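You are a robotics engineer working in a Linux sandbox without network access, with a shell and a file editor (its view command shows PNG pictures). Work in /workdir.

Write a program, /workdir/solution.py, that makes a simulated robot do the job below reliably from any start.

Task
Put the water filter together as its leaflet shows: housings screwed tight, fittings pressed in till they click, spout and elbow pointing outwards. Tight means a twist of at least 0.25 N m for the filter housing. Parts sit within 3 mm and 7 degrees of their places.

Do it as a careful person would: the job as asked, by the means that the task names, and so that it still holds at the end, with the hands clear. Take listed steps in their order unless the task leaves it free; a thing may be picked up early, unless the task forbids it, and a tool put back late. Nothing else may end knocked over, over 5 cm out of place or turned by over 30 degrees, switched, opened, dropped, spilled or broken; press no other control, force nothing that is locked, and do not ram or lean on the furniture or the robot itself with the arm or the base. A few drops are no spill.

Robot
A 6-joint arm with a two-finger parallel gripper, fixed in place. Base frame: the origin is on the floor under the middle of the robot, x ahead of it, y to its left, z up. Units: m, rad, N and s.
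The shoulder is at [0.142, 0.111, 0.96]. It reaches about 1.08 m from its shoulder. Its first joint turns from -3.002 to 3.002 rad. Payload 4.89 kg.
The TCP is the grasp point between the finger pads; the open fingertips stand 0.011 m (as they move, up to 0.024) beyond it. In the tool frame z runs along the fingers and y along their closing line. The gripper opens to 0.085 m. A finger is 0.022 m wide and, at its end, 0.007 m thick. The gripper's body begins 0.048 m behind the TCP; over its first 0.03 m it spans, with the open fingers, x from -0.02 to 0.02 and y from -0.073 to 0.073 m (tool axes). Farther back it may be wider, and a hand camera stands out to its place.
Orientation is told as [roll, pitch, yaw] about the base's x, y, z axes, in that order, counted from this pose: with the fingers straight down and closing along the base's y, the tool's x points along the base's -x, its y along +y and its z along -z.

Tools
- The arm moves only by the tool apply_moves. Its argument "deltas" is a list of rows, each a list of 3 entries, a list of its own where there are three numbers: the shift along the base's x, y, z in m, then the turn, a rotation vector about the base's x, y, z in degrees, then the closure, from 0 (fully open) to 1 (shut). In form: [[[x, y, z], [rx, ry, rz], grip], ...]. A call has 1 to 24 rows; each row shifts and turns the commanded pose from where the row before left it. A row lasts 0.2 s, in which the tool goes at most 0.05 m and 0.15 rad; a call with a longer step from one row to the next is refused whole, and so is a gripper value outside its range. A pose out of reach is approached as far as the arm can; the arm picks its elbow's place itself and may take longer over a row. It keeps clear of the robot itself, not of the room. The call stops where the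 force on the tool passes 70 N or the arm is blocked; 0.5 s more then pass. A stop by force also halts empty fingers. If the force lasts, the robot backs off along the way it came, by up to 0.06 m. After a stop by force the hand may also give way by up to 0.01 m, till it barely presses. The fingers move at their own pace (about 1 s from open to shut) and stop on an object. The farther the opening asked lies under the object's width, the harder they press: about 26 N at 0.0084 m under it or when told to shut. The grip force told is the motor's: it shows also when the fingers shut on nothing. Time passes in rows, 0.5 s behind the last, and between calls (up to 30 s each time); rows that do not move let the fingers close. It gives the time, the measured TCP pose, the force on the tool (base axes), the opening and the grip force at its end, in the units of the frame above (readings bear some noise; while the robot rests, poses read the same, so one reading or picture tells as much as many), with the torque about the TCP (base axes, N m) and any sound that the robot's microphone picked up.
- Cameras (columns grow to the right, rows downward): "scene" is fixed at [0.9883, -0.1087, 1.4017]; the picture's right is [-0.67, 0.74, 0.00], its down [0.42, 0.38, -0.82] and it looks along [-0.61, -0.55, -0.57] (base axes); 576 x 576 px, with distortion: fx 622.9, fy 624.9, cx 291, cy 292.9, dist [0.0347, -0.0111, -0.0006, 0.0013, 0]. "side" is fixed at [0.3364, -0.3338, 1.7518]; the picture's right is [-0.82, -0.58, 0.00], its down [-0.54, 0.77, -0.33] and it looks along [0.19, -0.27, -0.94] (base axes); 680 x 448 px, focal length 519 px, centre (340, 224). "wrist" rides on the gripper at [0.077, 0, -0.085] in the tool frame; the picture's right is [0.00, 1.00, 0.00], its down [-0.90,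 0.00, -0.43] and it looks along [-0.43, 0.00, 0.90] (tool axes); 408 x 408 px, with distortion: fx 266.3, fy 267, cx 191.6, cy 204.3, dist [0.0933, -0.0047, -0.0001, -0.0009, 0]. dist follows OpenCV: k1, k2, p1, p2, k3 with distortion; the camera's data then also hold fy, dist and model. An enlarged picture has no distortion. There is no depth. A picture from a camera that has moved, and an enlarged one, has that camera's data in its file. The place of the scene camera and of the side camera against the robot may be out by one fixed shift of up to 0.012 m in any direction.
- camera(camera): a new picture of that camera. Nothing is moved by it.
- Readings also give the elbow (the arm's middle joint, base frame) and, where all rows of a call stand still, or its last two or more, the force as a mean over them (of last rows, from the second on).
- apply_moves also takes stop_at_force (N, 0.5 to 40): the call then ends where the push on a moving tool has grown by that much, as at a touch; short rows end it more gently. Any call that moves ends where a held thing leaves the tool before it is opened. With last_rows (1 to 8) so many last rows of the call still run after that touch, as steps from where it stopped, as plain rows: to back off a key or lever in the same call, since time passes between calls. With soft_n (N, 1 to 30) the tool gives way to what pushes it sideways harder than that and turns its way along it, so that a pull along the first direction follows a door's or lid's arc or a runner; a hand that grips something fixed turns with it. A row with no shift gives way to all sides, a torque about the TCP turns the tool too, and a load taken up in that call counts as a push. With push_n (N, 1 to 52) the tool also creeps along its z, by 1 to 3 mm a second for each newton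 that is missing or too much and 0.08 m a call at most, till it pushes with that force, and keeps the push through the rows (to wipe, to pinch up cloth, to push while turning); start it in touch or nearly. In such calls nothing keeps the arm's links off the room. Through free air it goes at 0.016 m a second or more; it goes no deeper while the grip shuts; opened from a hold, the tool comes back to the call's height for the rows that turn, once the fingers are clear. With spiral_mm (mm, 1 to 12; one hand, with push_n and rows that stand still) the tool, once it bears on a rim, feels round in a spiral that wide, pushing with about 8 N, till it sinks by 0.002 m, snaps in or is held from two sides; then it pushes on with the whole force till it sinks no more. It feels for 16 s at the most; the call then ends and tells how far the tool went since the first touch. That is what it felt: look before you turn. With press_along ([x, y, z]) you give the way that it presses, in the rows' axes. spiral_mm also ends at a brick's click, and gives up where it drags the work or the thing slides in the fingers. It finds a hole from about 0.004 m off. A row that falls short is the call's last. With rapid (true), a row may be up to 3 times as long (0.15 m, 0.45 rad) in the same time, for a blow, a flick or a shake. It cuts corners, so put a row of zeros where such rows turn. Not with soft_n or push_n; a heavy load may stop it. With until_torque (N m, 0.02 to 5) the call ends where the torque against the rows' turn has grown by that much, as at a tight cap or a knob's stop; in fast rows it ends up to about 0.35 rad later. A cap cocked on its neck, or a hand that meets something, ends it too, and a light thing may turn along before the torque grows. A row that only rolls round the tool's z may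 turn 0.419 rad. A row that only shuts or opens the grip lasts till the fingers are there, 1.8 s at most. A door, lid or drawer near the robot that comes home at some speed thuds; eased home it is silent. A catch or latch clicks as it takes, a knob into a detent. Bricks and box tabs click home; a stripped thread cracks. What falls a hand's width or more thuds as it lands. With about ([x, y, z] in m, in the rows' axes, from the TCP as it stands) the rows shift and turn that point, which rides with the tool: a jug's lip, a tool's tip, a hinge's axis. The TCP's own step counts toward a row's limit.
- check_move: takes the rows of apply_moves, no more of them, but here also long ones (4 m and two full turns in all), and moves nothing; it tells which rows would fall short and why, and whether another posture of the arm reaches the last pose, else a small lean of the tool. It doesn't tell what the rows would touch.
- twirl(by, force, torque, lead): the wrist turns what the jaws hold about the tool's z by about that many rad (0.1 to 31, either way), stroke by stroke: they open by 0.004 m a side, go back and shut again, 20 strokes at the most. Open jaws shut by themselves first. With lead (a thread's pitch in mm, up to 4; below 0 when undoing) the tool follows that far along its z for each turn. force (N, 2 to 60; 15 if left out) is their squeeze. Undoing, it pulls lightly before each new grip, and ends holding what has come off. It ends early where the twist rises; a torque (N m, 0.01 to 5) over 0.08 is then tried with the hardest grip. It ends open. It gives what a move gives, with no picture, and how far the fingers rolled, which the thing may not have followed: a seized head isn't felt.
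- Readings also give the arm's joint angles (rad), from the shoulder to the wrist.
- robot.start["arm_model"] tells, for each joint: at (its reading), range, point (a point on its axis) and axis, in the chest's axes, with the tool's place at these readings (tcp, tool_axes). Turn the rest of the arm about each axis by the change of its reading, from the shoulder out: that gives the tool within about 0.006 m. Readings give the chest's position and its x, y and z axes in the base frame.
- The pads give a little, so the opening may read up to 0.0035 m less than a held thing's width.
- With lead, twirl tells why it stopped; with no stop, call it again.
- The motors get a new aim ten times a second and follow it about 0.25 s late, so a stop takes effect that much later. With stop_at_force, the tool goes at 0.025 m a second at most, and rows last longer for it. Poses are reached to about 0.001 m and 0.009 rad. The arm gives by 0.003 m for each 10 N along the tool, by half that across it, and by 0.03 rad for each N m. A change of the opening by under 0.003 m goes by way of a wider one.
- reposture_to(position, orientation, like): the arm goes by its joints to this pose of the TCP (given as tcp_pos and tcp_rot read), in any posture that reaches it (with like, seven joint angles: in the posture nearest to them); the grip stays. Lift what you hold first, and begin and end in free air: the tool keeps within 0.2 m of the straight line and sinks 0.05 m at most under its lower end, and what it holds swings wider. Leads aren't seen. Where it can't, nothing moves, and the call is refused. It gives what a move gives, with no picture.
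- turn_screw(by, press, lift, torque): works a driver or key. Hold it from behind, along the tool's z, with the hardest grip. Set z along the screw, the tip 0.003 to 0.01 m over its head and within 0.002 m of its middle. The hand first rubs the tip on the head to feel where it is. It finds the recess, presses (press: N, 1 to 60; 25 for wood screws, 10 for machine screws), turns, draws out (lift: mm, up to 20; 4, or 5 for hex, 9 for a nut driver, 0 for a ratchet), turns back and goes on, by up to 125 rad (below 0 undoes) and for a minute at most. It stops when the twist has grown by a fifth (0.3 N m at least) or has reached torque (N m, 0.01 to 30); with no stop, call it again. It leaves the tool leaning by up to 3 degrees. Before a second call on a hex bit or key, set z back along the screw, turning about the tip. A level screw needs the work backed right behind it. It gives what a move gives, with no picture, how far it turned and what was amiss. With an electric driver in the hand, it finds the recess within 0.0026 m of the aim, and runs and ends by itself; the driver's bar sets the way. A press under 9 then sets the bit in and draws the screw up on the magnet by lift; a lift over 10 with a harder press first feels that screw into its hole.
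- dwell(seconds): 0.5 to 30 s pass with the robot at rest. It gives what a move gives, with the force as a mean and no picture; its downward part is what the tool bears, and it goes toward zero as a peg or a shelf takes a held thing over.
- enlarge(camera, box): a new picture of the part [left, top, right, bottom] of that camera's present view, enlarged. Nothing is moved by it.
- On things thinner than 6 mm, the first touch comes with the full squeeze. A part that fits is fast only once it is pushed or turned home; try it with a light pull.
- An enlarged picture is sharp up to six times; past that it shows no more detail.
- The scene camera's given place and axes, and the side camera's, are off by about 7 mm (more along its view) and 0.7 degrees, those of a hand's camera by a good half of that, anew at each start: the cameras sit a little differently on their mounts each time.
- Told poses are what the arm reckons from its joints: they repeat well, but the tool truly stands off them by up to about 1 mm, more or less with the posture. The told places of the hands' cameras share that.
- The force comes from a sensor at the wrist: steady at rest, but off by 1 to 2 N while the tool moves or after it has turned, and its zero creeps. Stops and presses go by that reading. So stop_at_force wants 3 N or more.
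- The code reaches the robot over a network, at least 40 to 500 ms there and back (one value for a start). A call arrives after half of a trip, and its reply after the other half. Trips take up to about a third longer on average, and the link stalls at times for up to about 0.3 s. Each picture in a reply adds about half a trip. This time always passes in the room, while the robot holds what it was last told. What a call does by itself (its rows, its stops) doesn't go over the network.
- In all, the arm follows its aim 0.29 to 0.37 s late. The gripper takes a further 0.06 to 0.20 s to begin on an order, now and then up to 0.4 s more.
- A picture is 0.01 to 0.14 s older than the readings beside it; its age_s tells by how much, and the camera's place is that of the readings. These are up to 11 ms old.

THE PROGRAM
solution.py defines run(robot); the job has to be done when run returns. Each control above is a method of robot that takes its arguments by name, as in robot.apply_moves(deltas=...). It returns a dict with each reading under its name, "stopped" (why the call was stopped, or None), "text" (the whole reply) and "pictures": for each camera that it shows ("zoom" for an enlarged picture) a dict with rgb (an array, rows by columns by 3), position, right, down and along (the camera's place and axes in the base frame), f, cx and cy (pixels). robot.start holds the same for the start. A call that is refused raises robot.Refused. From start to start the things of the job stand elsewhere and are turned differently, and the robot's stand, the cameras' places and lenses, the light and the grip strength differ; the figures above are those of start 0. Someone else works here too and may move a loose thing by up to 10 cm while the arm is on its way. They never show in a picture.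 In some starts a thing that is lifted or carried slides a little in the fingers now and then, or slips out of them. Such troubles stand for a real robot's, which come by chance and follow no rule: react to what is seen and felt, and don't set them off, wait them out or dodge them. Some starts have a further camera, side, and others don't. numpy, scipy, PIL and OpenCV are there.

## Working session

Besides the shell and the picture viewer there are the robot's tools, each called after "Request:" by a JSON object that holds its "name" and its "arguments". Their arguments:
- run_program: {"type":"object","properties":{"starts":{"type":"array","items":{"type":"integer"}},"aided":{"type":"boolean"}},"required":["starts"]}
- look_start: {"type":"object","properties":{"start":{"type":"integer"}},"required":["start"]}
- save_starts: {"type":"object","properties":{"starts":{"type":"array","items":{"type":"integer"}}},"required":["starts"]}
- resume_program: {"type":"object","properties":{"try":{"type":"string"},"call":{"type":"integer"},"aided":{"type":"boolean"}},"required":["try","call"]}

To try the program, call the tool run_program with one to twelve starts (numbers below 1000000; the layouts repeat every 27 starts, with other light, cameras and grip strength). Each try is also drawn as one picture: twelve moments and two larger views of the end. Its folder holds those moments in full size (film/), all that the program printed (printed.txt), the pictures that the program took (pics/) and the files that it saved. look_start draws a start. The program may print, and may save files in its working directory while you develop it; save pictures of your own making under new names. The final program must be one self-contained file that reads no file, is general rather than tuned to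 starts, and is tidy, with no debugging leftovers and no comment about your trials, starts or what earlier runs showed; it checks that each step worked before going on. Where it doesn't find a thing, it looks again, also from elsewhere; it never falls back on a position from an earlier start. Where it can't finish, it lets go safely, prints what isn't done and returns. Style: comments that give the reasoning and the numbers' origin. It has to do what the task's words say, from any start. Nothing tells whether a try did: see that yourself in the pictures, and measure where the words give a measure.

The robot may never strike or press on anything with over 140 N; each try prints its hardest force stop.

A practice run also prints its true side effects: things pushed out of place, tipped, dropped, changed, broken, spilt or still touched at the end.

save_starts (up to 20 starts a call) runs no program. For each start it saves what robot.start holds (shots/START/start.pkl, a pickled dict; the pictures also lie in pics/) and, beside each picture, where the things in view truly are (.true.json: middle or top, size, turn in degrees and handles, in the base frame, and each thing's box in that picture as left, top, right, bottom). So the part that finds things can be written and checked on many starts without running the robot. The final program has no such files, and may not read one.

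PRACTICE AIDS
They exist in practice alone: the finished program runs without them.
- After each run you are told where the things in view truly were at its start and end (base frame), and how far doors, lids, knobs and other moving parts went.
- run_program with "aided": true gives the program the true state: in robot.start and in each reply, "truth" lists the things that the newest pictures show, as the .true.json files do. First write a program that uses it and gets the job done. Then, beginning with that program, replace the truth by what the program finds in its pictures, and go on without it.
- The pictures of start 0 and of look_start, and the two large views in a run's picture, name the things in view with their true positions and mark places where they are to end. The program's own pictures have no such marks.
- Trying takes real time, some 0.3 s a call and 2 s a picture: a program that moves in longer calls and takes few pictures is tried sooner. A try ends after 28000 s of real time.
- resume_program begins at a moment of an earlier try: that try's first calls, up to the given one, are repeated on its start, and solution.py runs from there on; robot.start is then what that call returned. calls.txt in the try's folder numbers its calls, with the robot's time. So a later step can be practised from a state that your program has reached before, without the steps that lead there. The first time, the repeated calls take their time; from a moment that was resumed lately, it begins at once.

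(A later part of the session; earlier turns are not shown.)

```bash
cd /workdir/dev; cat p2_vision.py
```

```text
# --------------------------------------------------------------------------
# Vision
# --------------------------------------------------------------------------

# Hue range in degrees and saturation range of each paint under white light.
PAINTS = {'red': (-18, 11, 0.45, 1), 'orange': (11, 36, 0.52, 1), 'yellow': (33, 66, 0.45, 1),
          'green': (85, 170, 0.25, 1), 'sky': (190, 217, 0.42, 1), 'blue': (214, 245, 0.45, 1),
          'wood': (15, 50, 0.15, 0.7), 'glass': (150, 240, 0.04, 0.55)}


def step(value, edge, width):
    """A soft comparison: 0 well under the edge, 1 well over it."""
    return np.clip(0.5 + (value - edge) / width, 0, 1)


def sample(image, pixels):
    """Bilinear values at pixels of shape (n, m, 2); 0 outside the picture."""
    return cv2.remap(image, pixels.astype(np.float32), None, cv2.INTER_LINEAR)


def colour_slopes(rgb):
    """Squared colour gradient as (cos, sin) of its doubled direction, so that an
    edge counts whichever side is brighter. Logarithms make an edge as strong in
    the hand's shadow as in the light."""
    log = np.log(rgb.astype(np.float32) + 15)
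    colour = np.dstack([0.8 * log.mean(axis=2), log[..., 0] - log[..., 1], log[..., 2] - log[..., 1]])
    gx, gy = cv2.Sobel(colour, -1, 1, 0) / 8, cv2.Sobel(colour, -1, 0, 1) / 8
    return np.dstack([(gx * gx - gy * gy).sum(axis=2), 2 * (gx * gy).sum(axis=2)])


def paint_masks(rgb, gains):
    """How well each pixel agrees with each paint, as bytes to save memory."""
    smooth = cv2.GaussianBlur(rgb.astype(np.float32), (0, 0), 0.9)
    hue, saturation, value = cv2.split(cv2.cvtColor((smooth + 3) * gains, cv2.COLOR_RGB2HSV))
    level = value / np.median(value)  # the exposure differs from picture to picture
    masks = {'black': step(-level, -0.75, 0.4) * step(-saturation, -0.45, 0.2),
             'white': step(level, 0.5, 0.3) * step(-saturation, -0.2, 0.12),
             'steel': step(-saturation, -0.35, 0.2)}
    # Glare clips the strongest channel: it pales a paint and turns orange yellowish.
    glare = step(smooth.max(axis=2), 240, 20)
    for name, (first, last, pale, deep) in PAINTS.items():
        pale, last = pale * (1 - 0.45 * glare), last + 12 * (name == 'orange') * glare
        away = np.abs((hue - (first + last) / 2 + 180) % 360 - 180)
        masks[name] = (step(-away, (first - last) / 2, 6) * step(saturation, pale, pale / 3)
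                       * step(-saturation, -deep - 0.05, 0.1))
    return {name: (255 * mask).round().astype(np.uint8) for name, mask in masks.items()}


class View:
    """An undistorted picture with its camera. `mount` corrects the told camera
    pose, `gains` undo the colour cast and `hand` lists solids that block the view."""

    def __init__(self, picture, mount=np.eye(4), gains=(1, 1, 1), hand=()):
        left, _, right = np.linalg.svd(np.column_stack(
            [picture['right'], picture['down'], picture['along']]))
        self.told = frame(picture['position'])
        self.told[:3, :3] = left @ right
        self.rgb, self.f = picture['rgb'], picture['f']
        self.middle = np.array([picture['cx'], picture['cy']])
        if 'dist' in picture:
            lens = np.array([[self.f, 0, picture['cx']], [0, picture['fy'], picture['cy']], [0, 0, 1]])
            plain = lens.copy()
            plain[1, 1] = self.f
            self.rgb = cv2.undistort(self.rgb, lens, np.asarray(picture['dist'], float), None, plain)
        self.size = np.array(self.rgb.shape[1::-1])
        self.hand = list(hand)
        self.correct(mount, gains)

    def correct(self, mount, gains):
        self.pose = self.told @ mount
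        self.eye, self.axes = self.pose[:3, 3], self.pose[:3, :3]
        self.gains, self.masks = np.asarray(gains, np.float32), None

    def project(self, points):
        local = (points - self.eye) @ self.axes
        return self.middle + self.f * local[..., :2] / np.maximum(local[..., 2:], 1e-3)

    def inside(self, pixels, margin=4):
        return np.all((pixels > margin) & (pixels < self.size - 1 - margin), axis=-1)

    def on_level(self, pixels, z):
        """Where the rays of pixels meet the height z."""
        plane = (np.asarray(pixels) - self.middle) / self.f
        rays = np.concatenate([plane, np.ones(plane.shape[:-1] + (1,))], -1) @ self.axes.T
        return self.eye + rays * (z - self.eye[2]) / np.minimum(rays[..., 2:], -1e-3)

    def scale(self, point):
        """Pixels per metre at a point."""
        return self.f / max((point - self.eye) @ self.axes[:, 2], 1e-3)

    def paint(self, name, pixels=None):
        """How well the given pixels, or all, agree with a paint, from 0 to 1."""
        if self.masks is None:
            self.masks = paint_masks(self.rgb, self.gains)
        mask = self.masks[name] if pixels is None else sample(self.masks[name], pixels)
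        return mask * np.float32(1 / 255)

    @cached_property
    def free(self):
        """1 where the hand does not block the picture."""
        mask = np.zeros(self.rgb.shape[:2], np.uint8)
        mask[3:-3, 3:-3] = 1
        for solid, pose in self.hand:
            hull = cv2.convexHull(self.project(place(pose, solid.points)).astype(np.int32))
            cv2.fillConvexPoly(mask, hull, 0)
        return mask

    @cached_property
    def slopes(self):
        return colour_slopes(cv2.GaussianBlur(self.rgb.astype(np.float32), (0, 0), 0.7))

    @cached_property
    def grain(self):
        """The gradient that an edge must exceed to stand out from the noise."""
        return max(0.025, 2.5 * math.sqrt(np.median(norm(self.slopes, axis=2))))

    @cached_property
    def lines(self):
        """Edge directions with all clear edges equally strong, spread a little."""
        even = self.slopes / (norm(self.slopes, axis=2, keepdims=True) + self.grain ** 2)
        return cv2.GaussianBlur(even.astype(np.float32), (0, 0), 1.0)

    def edges(self, pixels, normals, reach):
        """Offset along the normals to the likeliest edge, and its weight in 0..1."""
        offsets = np.arange(-reach - 1, reach + 1.1, 0.5)
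        slopes = sample(self.slopes, pixels[:, None] + offsets[None, :, None] * normals[:, None])
        along = np.sqrt(np.maximum(0, np.einsum('ijk,ik->ij', slopes, doubled(normals))))
        peak = along[:, 2:-2] * (along[:, 2:-2] >= np.maximum(along[:, 1:-3], along[:, 3:-1]))
        best = 2 + np.argmax(peak * np.exp(-(offsets[2:-2] / reach) ** 2), axis=1)
        rows = np.arange(len(pixels))
        before, top, after = along[rows, best - 2], along[rows, best], along[rows, best + 2]
        fine = np.clip(0.5 * (after - before) / np.maximum(2 * top - before - after, 1e-9), -0.5, 0.5)
        strength = peak[rows, best - 2] ** 2
        return offsets[best] + fine, strength / (strength + self.grain ** 2)


def mosaic(tiles):
    """One picture from enlarged tiles that were taken at one pose, the top left first."""
    first, last = tiles[0], tiles[-1]
    middle = np.array([first['cx'], first['cy']])
    size = middle + (last['rgb'].shape[0] - np.array([last['cx'], last['cy']])) * first['f'] / last['f']
    rgb = np.zeros((int(size[1]), int(size[0]), 3), np.uint8)
    for tile in tiles:
        zoom = first['f'] / tile['f']
        warp = np.column_stack([zoom * np.eye(2), middle - zoom * np.array([tile['cx'], tile['cy']])])
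        cv2.warpAffine(tile['rgb'], warp, rgb.shape[1::-1], rgb, borderMode=cv2.BORDER_TRANSPARENT)
    return dict(first, rgb=rgb)


def doubled(normals):
    return np.column_stack([normals[:, 0] ** 2 - normals[:, 1] ** 2,
                            2 * normals[:, 0] * normals[:, 1]])


def posed(things):
    return [(solid, thing.pose) for thing in things if thing.pose is not None
            for solid in thing.kind.solids]


def hidden(eye, points, solids, beyond=0.0):
    """Which points lie behind one of the (solid, pose) pairs, seen from the eye.
    Solids are shrunk by 0.4 mm so that they do not hide their own surface. With
    `beyond`, a solid up to that far behind a point counts as well."""
    length = norm(points - eye, axis=1)
    rays = (points - eye) / length[:, None]
    covered = np.zeros(len(points), bool)
    for solid, pose in solids:
        to_centre = place(pose, solid.centre) - eye
        near = to_centre @ to_centre - (rays @ to_centre) ** 2 < solid.radius ** 2
        near &= ~covered
        if solid.bore or not near.any():
            continue
        normals = solid.planes[:, :3] @ pose[:3, :3].T
        outside = normals @ (eye - pose[:3, 3]) + solid.planes[:, 3] + 0.4 * MM
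        rate = rays[near] @ normals.T
        cross = -outside / np.where(np.abs(rate) < 1e-9, 1e-9, rate)
        enter = np.where(rate < 0, cross, 0).max(axis=1)
        leave = np.where(rate >= 0, cross, np.inf).min(axis=1)
        covered[near] = (enter < leave) & (enter < length[near] + beyond)
    return covered


def outline(view, kind, pose, others=()):
    """The visible points of a thing's outline and marks, with their normals in
    the picture, and the share of them that is neither covered nor out of frame."""
    loops = []
    # The base's plate is left out: its bevel, foot and shadow look all alike.
    for solid in kind.solids[kind is BASE:]:
        points = place(pose, solid.points)
        loops.append(points[cv2.convexHull(view.project(points).astype(np.float32),
                                           returnPoints=False).ravel()])
    rims = len(loops)
    loops += [place(pose, mark) for mark in kind.marks]
    spacing = max(2.0, view.scale(place(pose, kind.centre)) * min(kind.radius, 0.06) / 20)
    found, normals, is_mark = [], [], []
    for index, loop in enumerate(loops):
        loop = np.vstack([loop, loop[:1]])
        sides = np.diff(view.project(loop), axis=0)
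        lengths = np.maximum(norm(sides, axis=1), 1e-9)
        ends = np.cumsum(lengths)
        spots = np.arange(spacing / 2, ends[-1], max(spacing, ends[-1] / 200))
        side = np.searchsorted(ends, spots)
        part = ((ends[side] - spots) / lengths[side])[:, None]
        found.append(loop[side] * part + loop[side + 1] * (1 - part))
        normals.append(sides[side, ::-1] * (1, -1) / lengths[side, None])
        is_mark.append(np.full(len(spots), index >= rims))
    points, normals, is_mark = np.vstack(found), np.vstack(normals), np.concatenate(is_mark)
    # Where two solids of a small part overlap, their paint leaves no edge.
    own = [(solid, pose) for solid in kind.solids]
    keep = ~hidden(view.eye, points, own)
    if kind is not BASE:
        rim = keep & ~is_mark
        keep[rim] = ~hidden(view.eye, points[rim], own, beyond=0.05)
    points, normals = points[keep], normals[keep]
    seen = view.inside(view.project(points))
    seen[seen] = ~hidden(view.eye, points[seen], view.hand + list(others))
    return points[seen], normals[seen], seen.mean() if len(seen) else 0.0


def paint_match(view, kind, pose, others=()):
    """The mean agreement of the thing's visible skin with its paints."""
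    solids = [(solid, pose) for solid in kind.solids] + view.hand + list(others)
    points = place(pose, np.vstack([skin for _, skin in kind.dabs]))
    pixels = view.project(points)
    seen = view.inside(pixels) & ~hidden(view.eye, points, solids)
    paints = np.concatenate([[paint] * len(skin) for paint, skin in kind.dabs])
    shares = [view.paint(paint, pixels[seen & (paints == paint)][None]).mean()
              for paint in sorted(set(paints[seen]))]
    return np.mean(shares) if shares else 0.5


def edge_match(view, kind, pose, others=()):
    """How well a thing's outline lies on a view's edges (0..1), and how much of it shows."""
    points, normals, share = outline(view, kind, pose, others)
    if len(points) < 10:
        return 0.0, 0.0
    offset, weight = view.edges(view.project(points), normals, 2.5)
    slack = 1.0 + 0.3 * MM * view.scale(points.mean(axis=0))
    return np.mean(weight * np.exp(-(offset / slack) ** 2)) / kind.clarity, share


def match(view, kind, pose, others=()):
    """As edge_match, but the paint has to agree as well."""
    edges, share = edge_match(view, kind, pose, others)
    return edges * min(1.0, 0.15 + 1.2 * paint_match(view, kind, pose, others)), share


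def support(views, kind, pose, others=()):
    """The match over several views, each weighted by how much it shows. It is
    lowered where all together show little, since a few edges match by chance."""
    scores, shares = np.array([match(view, kind, pose, others) for view in views]).T
    weights = shares ** 2 + 1e-9
    return scores @ weights / weights.sum() * min(1.0, shares.sum() / 0.7)


def edge_equations(view, kind, pose, others, reach):
    """For each outline point: where it is, how its offset in the picture grows
    with a shift in space, that offset to the nearest edge, and a weight."""
    points, normals, _ = outline(view, kind, pose, others)
    if len(points) < 10:
        return np.zeros((0, 3)), np.zeros((0, 3)), np.zeros(0), np.zeros(0)
    pixels = view.project(points)
    offset, weight = view.edges(pixels, normals, reach)
    depth = (points - view.eye) @ view.axes[:, 2]
    lean = -np.sum(normals * (pixels - view.middle), axis=1) / view.f
    gradient = np.column_stack([normals, lean]) @ view.axes.T * (view.f / depth)[:, None]
    # Neighbouring points err alike: a view counts as 40 points of 0.7 px at most.
    return points, gradient, offset, weight * min(1.0, 40 / len(points)) / 0.7 ** 2


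def solve(rows, offsets, weights, sigma, so_far, reach):
    """Robust least squares with a prior of the given sigma about the start."""
    prior = np.diag(1 / np.square(sigma))
    change = np.zeros(len(sigma))
    for limit in (reach, reach / 2, reach / 3, reach / 3):
        scaled = rows.T * (weights / (1 + ((offsets - rows @ change) / max(limit, 0.7)) ** 2) ** 2)
        change = np.linalg.solve(scaled @ rows + prior, scaled @ offsets - prior @ so_far)
    return change


# Freedom of a fit: standard deviations of shifts along and turns about x, y, z.
FIXED = 1e-6
ON_FLAT = (10 * MM, 10 * MM, FIXED, FIXED, FIXED, 20 * DEG)
PROPPED = (10 * MM, 10 * MM, 3 * MM, 10 * DEG, 10 * DEG, 20 * DEG)
LEANING = (3 * MM, 3 * MM, 0.5 * MM, 2 * DEG, 2 * DEG, 20 * DEG)
SEATED = (0.2 * MM, 0.2 * MM, 5 * MM, 1 * DEG, 1 * DEG, 10 * DEG)
FREE = (10 * MM, 10 * MM, 10 * MM, 20 * DEG, 20 * DEG, 20 * DEG)


def refine(views, kind, pose, sigma, others=(), reaches=(4, 3, 2), axes=np.eye(3), pivot=None):
    """Move a pose until its outline lies on the views' edges. `sigma` holds along
    `axes`, and turns are about the point `pivot` of the thing."""
    so_far = np.zeros(6)
    for reach in reaches:
        about = place(pose, kind.centre if pivot is None else pivot)
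        parts = [edge_equations(view, kind, pose, others, reach) for view in views]
        points, gradient, offsets, weights = (np.concatenate(part) for part in zip(*parts))
        rows = np.hstack([gradient @ axes, np.cross(points - about, gradient) @ axes])
        change = solve(rows, offsets, weights, sigma, so_far, reach)
        so_far += change
        pose = twist(axes @ change[:3], axes @ change[3:], about) @ pose
    return pose


def slide(view, kind, pose, span, others=(), level=True):
    """Try the outline at all shifts up to `span` in the picture. Returns the best
    score and the pose moved there, on its level or else square to the view."""
    points, normals, share = outline(view, kind, pose, others)
    if len(points) < 10 or share < 0.2:
        return 0.0, pose
    every = max(1, len(points) // 90)
    pixels, direction = view.project(points[::every]), doubled(normals[::every])
    centre = place(pose, kind.centre)
    far = int(min(60, span * view.scale(centre))) + 1
    lines = cv2.copyMakeBorder(view.lines, far, far, far, far, cv2.BORDER_CONSTANT)
    scores = sum(lines[y:y + 2 * far + 1, x:x + 2 * far + 1] @ way.astype(np.float32)
                 for (x, y), way in zip(pixels.round().astype(int), direction)) / len(pixels)
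    row, column = np.unravel_index(np.argmax(scores), scores.shape)
    shift = np.array([column - far, row - far])
    if level:
        move = view.on_level(view.project(centre) + shift, centre[2]) - centre
    else:
        move = view.axes[:, :2] @ shift / view.scale(centre)
    return scores[row, column], shifted(pose, move)


def calibrate(views, base, others=()):
    """Fit the hand camera's error on its mount together with the base's pose.
    Views at several turns of the wrist tell the two apart. The priors are the
    task's figures for the hand camera: about 4 mm, more along its view, and
    0.4 degrees."""
    sigma = (4 * MM, 4 * MM, 8 * MM) + (0.5 * DEG,) * 3 + (20 * MM, 20 * MM, 5 * DEG)
    mount, so_far, sightings = np.eye(4), np.zeros(9), []
    # Each view first finds the base by itself, since they may disagree by 1 cm.
    for view in views:
        seen_at = refine([view], BASE, slide(view, BASE, base, 15 * MM, others)[1], FREE, others,
                         (6, 4, 3, 2))
        score, share = match(view, BASE, seen_at, others)
        if score > 0.4 and share > 0.4:
            sightings.append((view, inv(view.pose) @ seen_at))
    if len(sightings) < 3:
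        raise Trouble('saw too little of the base to calibrate the camera')
    for number, reach in enumerate((8, 8, 3, 2, 2)):
        rows, offsets, weights = [], [], []
        for view, from_camera in sightings:
            view.correct(mount, view.gains)
            seen_at = view.pose @ from_camera if number < 2 else base
            points, gradient, offset, weight = edge_equations(view, BASE, seen_at, others, min(reach, 3))
            wanted = place(base @ inv(seen_at), points)
            offsets.append(offset + np.sum(gradient * (points - wanted), axis=1))
            weights.append(weight)
            rows.append(np.hstack([-gradient @ view.axes,
                                   -np.cross(points - view.eye, gradient) @ view.axes,
                                   gradient[:, :2], np.cross(points - base[:3, 3], gradient)[:, 2:]]))
        change = solve(np.vstack(rows), np.concatenate(offsets), np.concatenate(weights),
                       sigma, so_far, reach)
        so_far += change
        mount = mount @ twist(change[:3], change[3:6])
        base = twist((*change[6:8], 0), (0, 0, change[8]), base[:3, 3]) @ base
    return mount, base


def white_gains(views, base):
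    """Colour gains that make the base's plate grey, from its unclipped pixels."""
    spots = place(base, lattice(range(-125, 126, 10), (-12, -4, 56, 62), (PLATE_TOP,)))
    colours = np.vstack([sample(view.rgb, view.project(spots)[None])[0] for view in views]) * 1.0
    colours = colours[(colours.max(axis=1) < 245) & (colours.min(axis=1) > 60)]
    if len(colours) < 20:
        return np.ones(3)
    return 1 / np.median(colours / colours.mean(axis=1, keepdims=True), axis=0)


def blobs(view, mask, z, least, most):
    """Middles, at the height z, of a mask's patches with an area in least..most."""
    _, _, stats, middles = cv2.connectedComponentsWithStats((mask > 0.5).astype(np.uint8))
    spots = view.on_level(middles[1:], z)
    return [spot for spot, area in zip(spots, stats[1:, cv2.CC_STAT_AREA])
            if area > 8 and least < area / view.scale(spot) ** 2 < most]


def find_base(view):
    """The base's pose from its yellow and green discs, or None. The discs cover
    about 9 cm2 each, less when seen aslant, and stand 176 mm apart."""
    level = TABLE + NECK_TOP * MM
    best, found = 0.3, None
    for yellow, green in itertools.product(blobs(view, view.paint('yellow'), level, 1.5e-4, 16e-4),
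                                           blobs(view, view.paint('green'), level, 1.5e-4, 16e-4)):
        if abs(norm(green - yellow) - 176 * MM) < 18 * MM:
            pose = frame((yellow + green) / 2, heading(green - yellow)) @ at_mm(0, -27, -NECK_TOP)
            pose = refine([view], BASE, slide(view, BASE, pose, 8 * MM)[1], ON_FLAT)
            score = match(view, BASE, refine([view], BASE, pose, FREE))[0]
            if score > best:
                best, found = score, pose
    return found


@lru_cache(maxsize=None)
def stencil(kind, attitude):
    """A thing so turned, from above: the height at which most of its edges lie, the
    points and normals of those edges, and (paint, points) pairs."""
    above = View({'rgb': np.zeros((1200, 1200, 3), np.uint8), 'f': 4000, 'cx': 600, 'cy': 600,
                  'position': 1.5 * UP, 'right': (1, 0, 0), 'down': (0, -1, 0), 'along': -UP})
    pose = kind.resting(*attitude)
    points, normals, _ = outline(above, kind, pose)
    height = np.quantile(points[:, 2], 0.6, method='nearest')
    level = np.abs(points[:, 2] - height) < 10 * MM
    dabs = {}
    for paint, skin in kind.dabs:
        skin = place(pose, skin)
        shows = ~hidden(above.eye, skin, posed([Thing(kind, pose)])) & (skin[:, 2] > height - 10 * MM)
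        dabs.setdefault(paint, []).extend(skin[shows])
    return (height, points[level], normals[level] * (1, -1),
            [(paint, np.array(skin)) for paint, skin in dabs.items() if skin])


class Plan:
    """Several views merged into one from straight above, for a first search.
    Only what lies at the height asked for agrees between the views."""

    def __init__(self, views, pose, half_x, half_y, cell=2 * MM):
        self.views, self.pose, self.cell = views, pose, cell
        x, y = np.meshgrid(np.arange(-half_x, half_x, cell), np.arange(-half_y, half_y, cell))
        self.spots = place(pose, np.dstack([x, y, np.zeros_like(x)]))

    def layers(self, height):
        """For each view, where the cells at that height appear and how much each
        counts: not at all behind the fingers, and less when seen aslant."""
        points = self.spots + height * UP
        for view in self.views:
            pixels = view.project(points).astype(np.float32)
            steep = unit(view.eye - points)[..., 2].astype(np.float32)
            yield view, pixels, sample(view.free, pixels) * steep ** 8

    def merge(self, height, paints):
        """Edge directions (as in View.lines) and paint agreements at a height."""
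        lines, agreements, weights = 0.0, 0.0, 1e-3
        for view, pixels, weight in self.layers(height):
            shrink = max(0.5, 0.4 * self.cell * view.scale(self.pose[:3, 3]))
            slopes = colour_slopes(sample(cv2.GaussianBlur(view.rgb, (0, 0), shrink), pixels))
            even = slopes / (norm(slopes, axis=2, keepdims=True) + view.grain ** 2)
            lines = lines + weight[..., None] * even
            agreements = agreements + weight * np.array([view.paint(paint, pixels) for paint in paints])
            weights = weights + weight
        return cv2.GaussianBlur(lines / weights[..., None], (0, 0), 0.6), agreements / weights

    def correlate(self, field, points, values):
        """For each cell, the mean of `values` times the field at `points` about it."""
        cells = np.round(points[:, :2] / self.cell).astype(int)
        reach = np.abs(cells).max()
        kernel = np.zeros((2 * reach + 1,) * 2, np.float32)
        np.add.at(kernel, (cells[:, 1] + reach, cells[:, 0] + reach), values / len(points))
        return cv2.filter2D(np.ascontiguousarray(field, np.float32), -1, kernel, borderType=cv2.BORDER_CONSTANT)

    def seeds(self, kind, attitude, count):
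        """The likeliest poses of a thing with an attitude of (pitch, roll) in degrees."""
        rest, (height, points, normals, dabs) = kind.resting(*attitude), stencil(kind, attitude)
        lines, agreements = self.merge(height, [paint for paint, _ in dabs])
        upright = kind.is_round and abs(rest[2, 2]) > 0.99
        steps = 1 if upright else max(18, int(kind.radius / (0.9 * MM)))  # outer edges within 3 mm
        best, yaws = np.zeros(lines.shape[:2], np.float32), np.zeros(lines.shape[:2])
        for yaw in np.arange(steps) * 2 * math.pi / steps:
            turn = frame(yaw=yaw)
            ways = doubled(normals @ turn[:2, :2].T)
            edges = sum(self.correlate(lines[..., k], place(turn, points), ways[:, k]) for k in (0, 1))
            paint = np.mean([self.correlate(agreement, place(turn, skin), 1.0)
                             for agreement, (_, skin) in zip(agreements, dabs)], axis=0)
            scores = (np.maximum(edges, 0) + 0.1) * (paint + 0.1)
            yaws[scores > best] = yaw
            best = np.maximum(best, scores)
        found, least = [], max(0.06, 0.25 * best.max())
        while len(found) < count and best.max() > least:
            row, column = np.unravel_index(np.argmax(best), best.shape)
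            yaw = heading(self.pose[:3, 0]) + yaws[row, column]
            found.append(frame(self.spots[row, column], yaw) @ rest)
            cv2.circle(best, (int(column), int(row)), int(0.6 * kind.radius / self.cell), 0, -1)
        return found


def find_rack(views, base):
    """The rack's pose, with +y towards the base, or None. It is found by its row
    of dark holes, 52 mm apart, since its wood is much like the bench's."""
    pitch, best, found = 52 * MM, 0.4, None
    for view in views:
        grey = cv2.GaussianBlur(view.rgb.mean(axis=2).astype(np.float32), (0, 0), 0.9)
        size = int(22 * MM * view.scale(base[:3, 3]))
        pits = grey < 0.75 * cv2.morphologyEx(grey, cv2.MORPH_CLOSE, np.ones((size, size)))
        spots = np.reshape(blobs(view, pits, TABLE + RACK_TOP * MM, 0.3e-4, 2.5e-4), (-1, 3))
        rows = {}
        for first, second in itertools.combinations(spots, 2):
            if abs(norm(second - first) - pitch) < 3 * MM:
                x, y, _ = place(inv(frame(first, heading(second - first))), spots).T
                count = np.round(x / pitch)
                in_row = (np.hypot(x - count * pitch, y) < 4 * MM) & (np.abs(count) < 7)
                if in_row.sum() >= 4:
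                    rows[tuple(np.flatnonzero(in_row))] = spots[in_row][np.argsort(x[in_row])]
        for row in sorted(rows.values(), key=len)[-4:]:
            along = frame(row[0] - RACK_TOP * MM * UP, heading(row[-1] - row[0]))
            for missing in range(7 - round(norm(row[-1] - row[0]) / pitch)):
                pose = along @ at_mm(156 - 52 * missing, 0)
                if place(inv(pose), base[:3, 3])[1] < 0:
                    pose = pose @ frame(yaw=math.pi)
                pose = refine([view], RACK, pose, ON_FLAT)
                score = match(view, RACK, pose)[0]
                if score > best:
                    best, found = score, pose
    return found
```

```bash
cd /workdir/dev; cat p3_arm.py
```

```text
# --------------------------------------------------------------------------
# The hand and the arm
# --------------------------------------------------------------------------

FULL_OPEN = 0.0853
DOWN = np.diag([-1.0, 1.0, -1.0, 1.0])  # the tool's axes with the fingers straight down
# The hand camera in the tool frame, as the task gives it: its columns are the
# picture's right, its down and its line of sight.
CAMERA = frame((0.077, 0, -0.0844), pitch=-25.44 * DEG) @ frame(yaw=90 * DEG)
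PAD_HALF, PAD_LENGTH = 11 * MM, 37.5 * MM
# Two lamps hang on the wall over the leaflet. To the touch each is a ball of 0.175 m,
# to which 0.035 m are added because their place is reckoned from the rack's.
LAMP_AT, LAMP_RADIUS = (-0.21, 0.555, 0.56), 0.21


def fingertip(opening):
    """How far the fingertips stand beyond the TCP. They swing on links of 57 mm,
    from 24 mm when shut to 11 mm when open."""
    return 24 * MM - (57 * MM - math.sqrt((57 * MM) ** 2 - (opening / 2 - 5.5 * MM) ** 2))


def finger_pieces(opening):
    """Corner points (mm) of one finger, and the (y, z) ends of its two links."""
    inner, tip = opening / 2 / MM, fingertip(opening) / MM
    driver = (np.interp(opening, (0, 0.043, 0.085), (55, 63, 64)),
              np.interp(opening, (0, 0.043, 0.085), (-64, -74, -86)))
    knuckle, heel = (inner + 6, tip - 43), (inner + 21, tip - 50)
    return inner, tip, [(knuckle, (12.7, -78), 13), (heel, driver, 7), (knuckle, heel, 7)]


@lru_cache(maxsize=None)
def hand_balls(opening):
    """The hand as balls (x, y, z, radius) in the tool frame, measured from
    pictures. The bulky pieces carry a margin of 3 mm in their radius."""
    inner, tip, links = finger_pieces(opening)
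    across = (-11, -5.5, 0, 5.5, 11)
    pieces = [(lattice(across, (inner, inner + 7.5), tip - np.arange(0, 38, 6.2)), 0),
              (lattice(across, (inner + 13.5,), tip - np.arange(6, 44, 6.2)), 0)]
    for start, end, half in links:
        pieces += [(lattice((-half, 0, half), (y,), (z,)), 8)
                   for y, z in np.linspace(start, end, 3 if start[1] - end[1] < 10 else 6)]
    pieces += [(points * (1, -1, 1), radius) for points, radius in pieces]
    pieces += [(lattice((-12, 0, 12), (-16, -8, 0, 8, 16), (-53,)), 4),  # palm
               (lattice((-10, 10), (-30, 30), (-70, -84)), 12),
               (circle(30, -105, count=12), 11),
               (lattice((0,), (0,), range(-135, -261, -25)), 43),  # body and flange
               (lattice((-54, -42), (-16, 0, 16), (-86, -103, -120)), 6),  # cable box
               (lattice((50, 62), (0,), (-108,)), 11),  # camera and its bracket
               (place(CAMERA, lattice((-11, 0, 11), (-11, 0, 11), (-24, -12, -1))), 6)]
    return np.vstack([np.column_stack([points, np.full(len(points), radius * MM)])
                      for points, radius in pieces])


@lru_cache(maxsize=None)
def sweep(width, play, back=0.0):
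    """The hand's balls when it grips that width, is open by the play, and has backed out."""
    opened = hand_balls(width + 2 * play)
    return np.unique(np.vstack([hand_balls(width), opened, opened - (0, 0, back, 0)]), axis=0)


@lru_cache(maxsize=None)
def hand_solids(opening):
    """The fingers and their links as solids, for what they hide from the camera."""
    inner, tip, links = finger_pieces(opening)
    pieces = [lattice((-12, 12), (inner + 0.5, inner + 14), (tip + 1, tip - 45))]
    pieces += [np.vstack([lattice((-half - 7, half + 7), (y - 6, y + 7), (z - 7, z + 7))
                          for y, z in (start, end)]) for start, end, half in links]
    return [Solid(points * (1, side, 1)) for points in pieces for side in (1, -1)]


class Linkage:
    """Closed-form kinematics of the arm, in the posture that it starts in: three
    parallel joints in an upright plane, then two wrist joints."""

    def __init__(self, start):
        model = start['arm_model']
        points = np.array(model['point']) + start['chest position']
        side, forward = np.array(model['axis'][1]), -np.array(model['axis'][5])
        tcp = np.add(model['tcp'], start['chest position'])
        self.shoulder = points[0]
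        flat = [point - side * ((point - points[0]) @ side) for point in points]
        self.upper, self.fore = norm(flat[3] - flat[1]), norm(flat[4] - flat[3])
        self.offset = (points[5] - points[0]) @ side
        self.neck = (points[6] - points[5]) @ forward
        self.hand = (tcp - points[5]) @ np.array(model['tool_axes'])[:, 2]
        self.limits = np.delete(np.array(model['range']), 2, axis=0) + (0.08, -0.08)
        # check_move reports the robot's own body beyond these, and the hand meeting the
        # forearm. A straighter elbow gives way too easily, and the wrist is singular at 0.
        self.limits[[0, 2, 4]] = (-1.8, 1.9), (0.2, 2.45), (0.35, 2.5)
        self.lamp = None

    def joints(self, pose):
        """The joint angles for a tool pose, or None if it is out of reach."""
        along = pose[:3, 2]
        wrist = pose[:3, 3] - self.hand * along - self.shoulder
        distance = math.hypot(wrist[0], wrist[1])
        if distance < 0.25:
            return None
        pan = heading(wrist) - math.asin(self.offset / distance)
        c, s = math.cos(pan), math.sin(pan)
        ahead, aside = along[0] * c + along[1] * s, along[1] * c - along[0] * s
        pitch = math.atan2(-ahead, -along[2])
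        x = wrist[0] * c + wrist[1] * s - self.neck * math.cos(pitch)
        z = wrist[2] + self.neck * math.sin(pitch)
        bend = (x * x + z * z - self.upper ** 2 - self.fore ** 2) / (2 * self.upper * self.fore)
        if abs(bend) > 1:
            return None
        elbow = math.acos(bend)
        lift = math.atan2(x, z) - math.atan2(self.fore * math.sin(elbow), self.upper + self.fore * bend)
        neck = np.array([c * math.cos(pitch), s * math.cos(pitch), -math.sin(pitch)])
        roll = math.atan2(neck @ pose[:3, 1], -neck @ pose[:3, 0])
        return np.array([pan, lift, elbow, lift + elbow - pitch, math.acos(aside), roll])

    def margin(self, pose, angles):
        """How far a posture lies inside its limits. check_move also has the arm meet the
        body where the upper arm leans back (the sooner the more it is turned left), where
        the forearm ends low and near, and where the tool is drawn far in. The wrist and
        the hand, as balls of 0.09 m, keep off the lamps, which reach upwards from `lamp`."""
        if angles is None:
            return -math.inf
        pan, lift, elbow = angles[:3]
        out = self.upper * math.sin(lift) + self.fore * math.sin(lift + elbow)
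        up = self.upper * math.cos(lift) + self.fore * math.cos(lift + elbow)
        margins = [(angles - self.limits[:, 0]).min(), (self.limits[:, 1] - angles).min(),
                   lift + 0.42 - 0.22 * max(0.0, pan), math.hypot(out, up + 0.2) - 0.325,
                   norm((pose[:3, 3] - self.shoulder)[:2]) - 0.27]
        if self.lamp is not None:
            for back in (0.085, self.hand):
                x, y, z = pose[:3, 3] - back * pose[:3, 2] - self.lamp
                margins.append(math.hypot(x, y, min(z, 0)) - LAMP_RADIUS - 0.09)
        return min(margins)

    def allowed(self, pose, least=0.0):
        """As joints(), but None also where the margin is under `least`."""
        angles = self.joints(pose)
        return angles if self.margin(pose, angles) >= least else None

    def skeleton(self, angles):
        """The elbow, the forearm's end, the wrist's first bend, and two axes."""
        pan, lift, elbow, wrist = angles[:4]
        ahead = np.array([math.cos(pan), math.sin(pan), 0])
        side = np.array([-ahead[1], ahead[0], 0])
        joint = self.shoulder + self.upper * (ahead * math.sin(lift) + UP * math.cos(lift))
        end = joint + self.fore * (ahead * math.sin(lift + elbow) + UP * math.cos(lift + elbow))
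        neck = ahead * math.cos(lift + elbow - wrist) - UP * math.sin(lift + elbow - wrist)
        return joint, end, end + self.offset * side, side, neck

    def pose(self, angles):
        _, _, bend, side, neck = self.skeleton(angles)
        along = side * math.cos(angles[4]) - np.cross(neck, side) * math.sin(angles[4])
        across = np.cross(neck, along) * math.sin(angles[5]) - neck * math.cos(angles[5])
        pose = frame(bend + self.neck * neck + self.hand * along)
        pose[:3, :3] = np.column_stack([across, np.cross(along, across), along])
        return pose

    def balls(self, angles):
        """The forearm and wrist as balls: links of 40 mm radius, with 12 mm to spare."""
        joint, end, bend, side, neck = self.skeleton(angles)
        points = np.vstack([np.linspace(joint, end, 9), np.linspace(end - 0.015 * side, bend, 5),
                            np.linspace(bend - 0.012 * neck, bend + self.neck * neck, 4)])
        return np.column_stack([points, np.full(len(points), 52 * MM)])


class Obstacles:
    """Things on the bench as upright columns with rounded box footprints. Nothing
    overhangs in this model, so a pose that is free stays free when raised."""

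    def __init__(self):
        self.rows, self.owners = [], []

    def add(self, pose, half_x, half_y, radius, top, bore=0.0, owner=None):
        yaw = heading(pose[:3, 0])
        self.rows.append((pose[0, 3], pose[1, 3], math.cos(yaw), math.sin(yaw),
                          half_x, half_y, radius, top, bore))
        self.owners.append(owner)

    def add_thing(self, thing):
        for solid in thing.kind.solids:
            points = place(thing.pose, solid.points)
            top = points[:, 2].max()
            if solid.axis is not None and abs(thing.pose[2, :3] @ solid.axis) > 0.98:
                middle = place(thing.pose, solid.centre)
                radius = norm((points - middle)[:, :2], axis=1).max()
                self.add(frame(middle), 0, 0, radius, top, solid.bore, thing)
            else:
                (x, y), size, angle = cv2.minAreaRect((points[:, :2] / MM).astype(np.float32))
                self.add(at_mm(x, y, yaw=angle * DEG), size[0] * MM / 2, size[1] * MM / 2, 0, top,
                         owner=thing)

    @cached_property
    def table(self):
        return np.array(self.rows, np.float32).reshape(-1, 9)

    def outside(self, points, near=slice(None)):
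        """For each column and point, how far the point lies beside it and over it."""
        x, y, cos, sin, half_x, half_y, radius, top, bore = self.table[near].T[:, :, None]
        points = points.astype(np.float32)
        dx, dy = points[:, 0] - x, points[:, 1] - y
        u, v = np.abs(dx * cos + dy * sin) - half_x, np.abs(dy * cos - dx * sin) - half_y
        out = np.hypot(np.maximum(u, 0), np.maximum(v, 0)) + np.minimum(np.maximum(u, v), 0)
        return np.where(bore > 0, np.maximum(out - radius, bore - out), out - radius), points[:, 2] - top

    def gaps(self, balls):
        """The least distance of the balls from each column, up to 40 mm."""
        x, y, _, _, half_x, half_y, radius, top, _ = self.table.T
        low = (balls[:, :3] - balls[:, 3:]).min(axis=0) - 40 * MM
        high = (balls[:, :3] + balls[:, 3:]).max(axis=0) + 40 * MM
        size = np.hypot(half_x, half_y) + radius
        near = ((top > low[2]) & (x + size > low[0]) & (x - size < high[0])
                & (y + size > low[1]) & (y - size < high[1]))
        gaps = np.full(len(top), 40 * MM)
        if near.any():
            out, over = self.outside(balls, near)
            distance = (np.hypot(np.maximum(out, 0), np.maximum(over, 0))
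                        + np.minimum(np.maximum(out, over), 0) - balls[:, 3])
            gaps[near] = np.minimum(distance.min(axis=1), 40 * MM)
        return gaps

    def gap(self, balls):
        return self.gaps(balls).min(initial=40 * MM)

    def sunk(self, points):
        """How far each point would have to rise to rest on the bench or on a column that
        it is well (3 mm) within."""
        out, over = self.outside(points)
        return np.maximum(np.where(out < -3 * MM, -over, -1).max(axis=0), TABLE - points[:, 2])


def moved_balls(pose, balls):
    return np.column_stack([place(pose, balls[:, :3]), balls[:, 3]])


def over_table(balls):
    return (balls[:, 2] - balls[:, 3]).min() - TABLE


class Arm:
    """Moves the robot and keeps track of the tool's pose.

    The tool follows commanded steps more closely (0.3 mm) than its readings
    tell (0.5 mm), so the pose is the sum of the steps, set right by each hand
    picture, whose camera pose is the finest reading there is."""

    def __init__(self, robot):
        self.robot, self.reply = robot, robot.start
        self.linkage = Linkage(robot.start)
        self.pose = self.measured()
        self.closure = 0.0
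        self.mount, self.gains = np.eye(4), np.ones(3)
        self.heard = ''

    def measured(self):
        pose = frame(self.reply['tcp_pos'])
        pose[:3, :3] = Rotation.from_euler('xyz', self.reply['tcp_rot']).as_matrix()
        return pose @ DOWN

    @property
    def opening(self):
        return round(self.reply['opening'], 3)

    def take(self, reply):
        """Note a reply and return why its call was stopped, or None. After a stop the
        arm's own aim is where it stands."""
        self.reply = reply
        self.heard += ' ' + str(reply.get('heard', ''))
        fell_short = 'out of reach' in reply['text']
        if reply['stopped'] or fell_short:
            self.pose = self.measured()
        if fell_short and not reply['stopped']:
            raise Trouble('the arm does not reach there')
        return reply['stopped']

    def follow(self, poses, **options):
        """Go through the poses, a row each. Returns why it stopped, or None."""
        for first in range(0, len(poses), 24):
            rows = []
            for pose in poses[first:first + 24]:
                rows.append([(pose[:3, 3] - self.pose[:3, 3]).tolist(),
                             (turn_between(self.pose, pose) / DEG).tolist(), self.closure])
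                self.pose = pose
            stopped = self.take(self.robot.apply_moves(deltas=rows, **options))
            if stopped:
                return stopped
        return None

    @staticmethod
    def line(start, end, stride=40 * MM):
        """Rows along a straight line, within the limits of 0.05 m and 0.15 rad."""
        shift, turn = end[:3, 3] - start[:3, 3], turn_between(start, end)
        count = math.ceil(max(norm(shift) / stride, norm(turn) / 0.148, 0.5))
        return [twist(shift * k / count, turn * k / count, start[:3, 3]) @ start
                for k in range(1, count + 1)]

    def swing(self, first, last):
        """Rows along a straight line in joint space, which never leaves the reach."""
        count = 1
        while True:
            poses = [self.linkage.pose(angles) for angles in np.linspace(first, last, count + 1)]
            worst = max(max(norm(b[:3, 3] - a[:3, 3]) / 0.047, norm(turn_between(a, b)) / 0.142)
                        for a, b in zip(poses, poses[1:]))
            if worst <= 1:
                return poses[1:]
            count = max(count + 1, int(count * worst))

    def move(self, pose, stride=40 * MM):
        stopped = self.follow(self.line(self.pose, pose, stride))
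        if stopped:
            raise Trouble(stopped)

    def feel(self, pose, force, stride=2 * MM):
        """Go straight towards a pose until the push grows by `force`; True if it did.
        The arm stops 0.25 s late, which adds about 4 N for each millimetre of stride."""
        return bool(self.follow(self.line(self.pose, pose, stride) + [pose] * 2, stop_at_force=force))

    def set_opening(self, opening):
        """Set the opening that the fingers go to with the next rows."""
        self.closure = float(np.clip(1 - opening / FULL_OPEN, 0, 1))

    def fingers(self, opening):
        self.set_opening(opening)
        self.follow([self.pose])

    def body(self, pose, angles, load):
        """Balls of the hand with its load, and of the arm."""
        return moved_balls(pose, load), self.linkage.balls(angles)

    def raised(self, pose, z):
        """The pose at the height z and its joint angles, moved in or out as far as
        the arm's reach needs it."""
        linkage = self.linkage
        inwards = unit((linkage.shoulder - pose[:3, 3]) * (1, 1, 0))
        least = np.clip(linkage.margin(pose, linkage.joints(pose)), -1, 0) - 0.01
        for pull in sorted(np.arange(-15, 21) * 10 * MM, key=abs):
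            high = shifted(pose, (z - pose[2, 3]) * UP + pull * inwards)
            angles = linkage.allowed(high, least)
            if angles is not None:
                return high, angles
        return None, None

    def route(self, goal, obstacles, load, wary=None):
        """Rows that go up, across and down to the goal, no higher than it takes to
        keep 15 mm from everything, or None. `wary` holds further obstacles that
        count only on the way across."""
        def gap(pose, *sets):
            angles = self.linkage.allowed(pose, least)
            if angles is None:
                return -1.0
            hand, arm = self.body(pose, angles, load)
            return min(over_table(hand), *(found.gap(balls) for found in sets for balls in (hand, arm)))

        def upright_or_free(low, high):
            return (norm((high - low)[:2, 3]) < 1 * MM
                    or all(gap(pose, obstacles) > min(3 * MM, gap(low, obstacles) - 0.5 * MM)
                           for pose in self.line(low, high, 15 * MM)))

        start = self.pose
        # The ends may lie a little outside the limits; the way between them no farther.
        margins = [self.linkage.margin(end, self.linkage.joints(end)) for end in (start, goal)]
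        least = np.clip(min(margins), -1, 0) - 0.02
        for z in np.arange(min(start[2, 3], goal[2, 3]), 1.25, 15 * MM):
            (rise, first), (drop, last) = (self.raised(end, max(z, end[2, 3])) for end in (start, goal))
            if rise is None or drop is None:
                continue
            across = self.swing(first, last)
            checks = [rise, drop] + [self.linkage.pose(angles)
                                     for angles in np.linspace(first, last, 2 * len(across) + 1)]
            if (all(gap(pose, obstacles, wary or obstacles) >= 15 * MM for pose in checks)
                    and upright_or_free(start, rise) and upright_or_free(goal, drop)):
                # Rows of rest keep the lagging arm from cutting corners, and let it settle.
                up = self.line(start, rise) + [rise] if rise[2, 3] - start[2, 3] > 2 * MM else []
                down = [drop] + self.line(drop, goal) if drop[2, 3] - goal[2, 3] > 2 * MM else []
                rows = (up + across + down)[:-1] + [goal] * 3
                return [pose for a, b in zip([start] + rows, rows) for pose in self.line(a, b, 0.0495)]
        return None

    def enlarged(self, x, y, half):
        box = [int(x - half), int(y - half), int(x + half), int(y + half)]
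        return self.robot.enlarge(camera='wrist', box=box)['pictures']['zoom']

    def picture(self, target=None, span=None):
        """A hand picture `span` wide about a target. With no span it is the whole
        view, pieced together from four enlarged quarters for their finer detail."""
        lens = self.robot.start['pictures']['wrist']
        size = lens['rgb'].shape[0]
        if span is None:
            half = size // 4 + 3
            picture = mosaic([self.enlarged(x, y, half) for x in (half, size - half) for y in (half, size - half)])
        else:
            local = place(inv(self.pose @ CAMERA @ self.mount), target)
            middle = np.array([lens['cx'], lens['cy']]) + lens['f'] * local[:2] / local[2]
            half = int(np.clip(lens['f'] * span / local[2], size / 6, size) / 2)
            picture = self.enlarged(*np.clip(middle, half, size - half).astype(int), half)
        view = View(picture, self.mount, self.gains)
        self.pose = view.told @ inv(CAMERA)
        view.hand = [(solid, self.pose) for solid in hand_solids(self.opening)]
        return view
```

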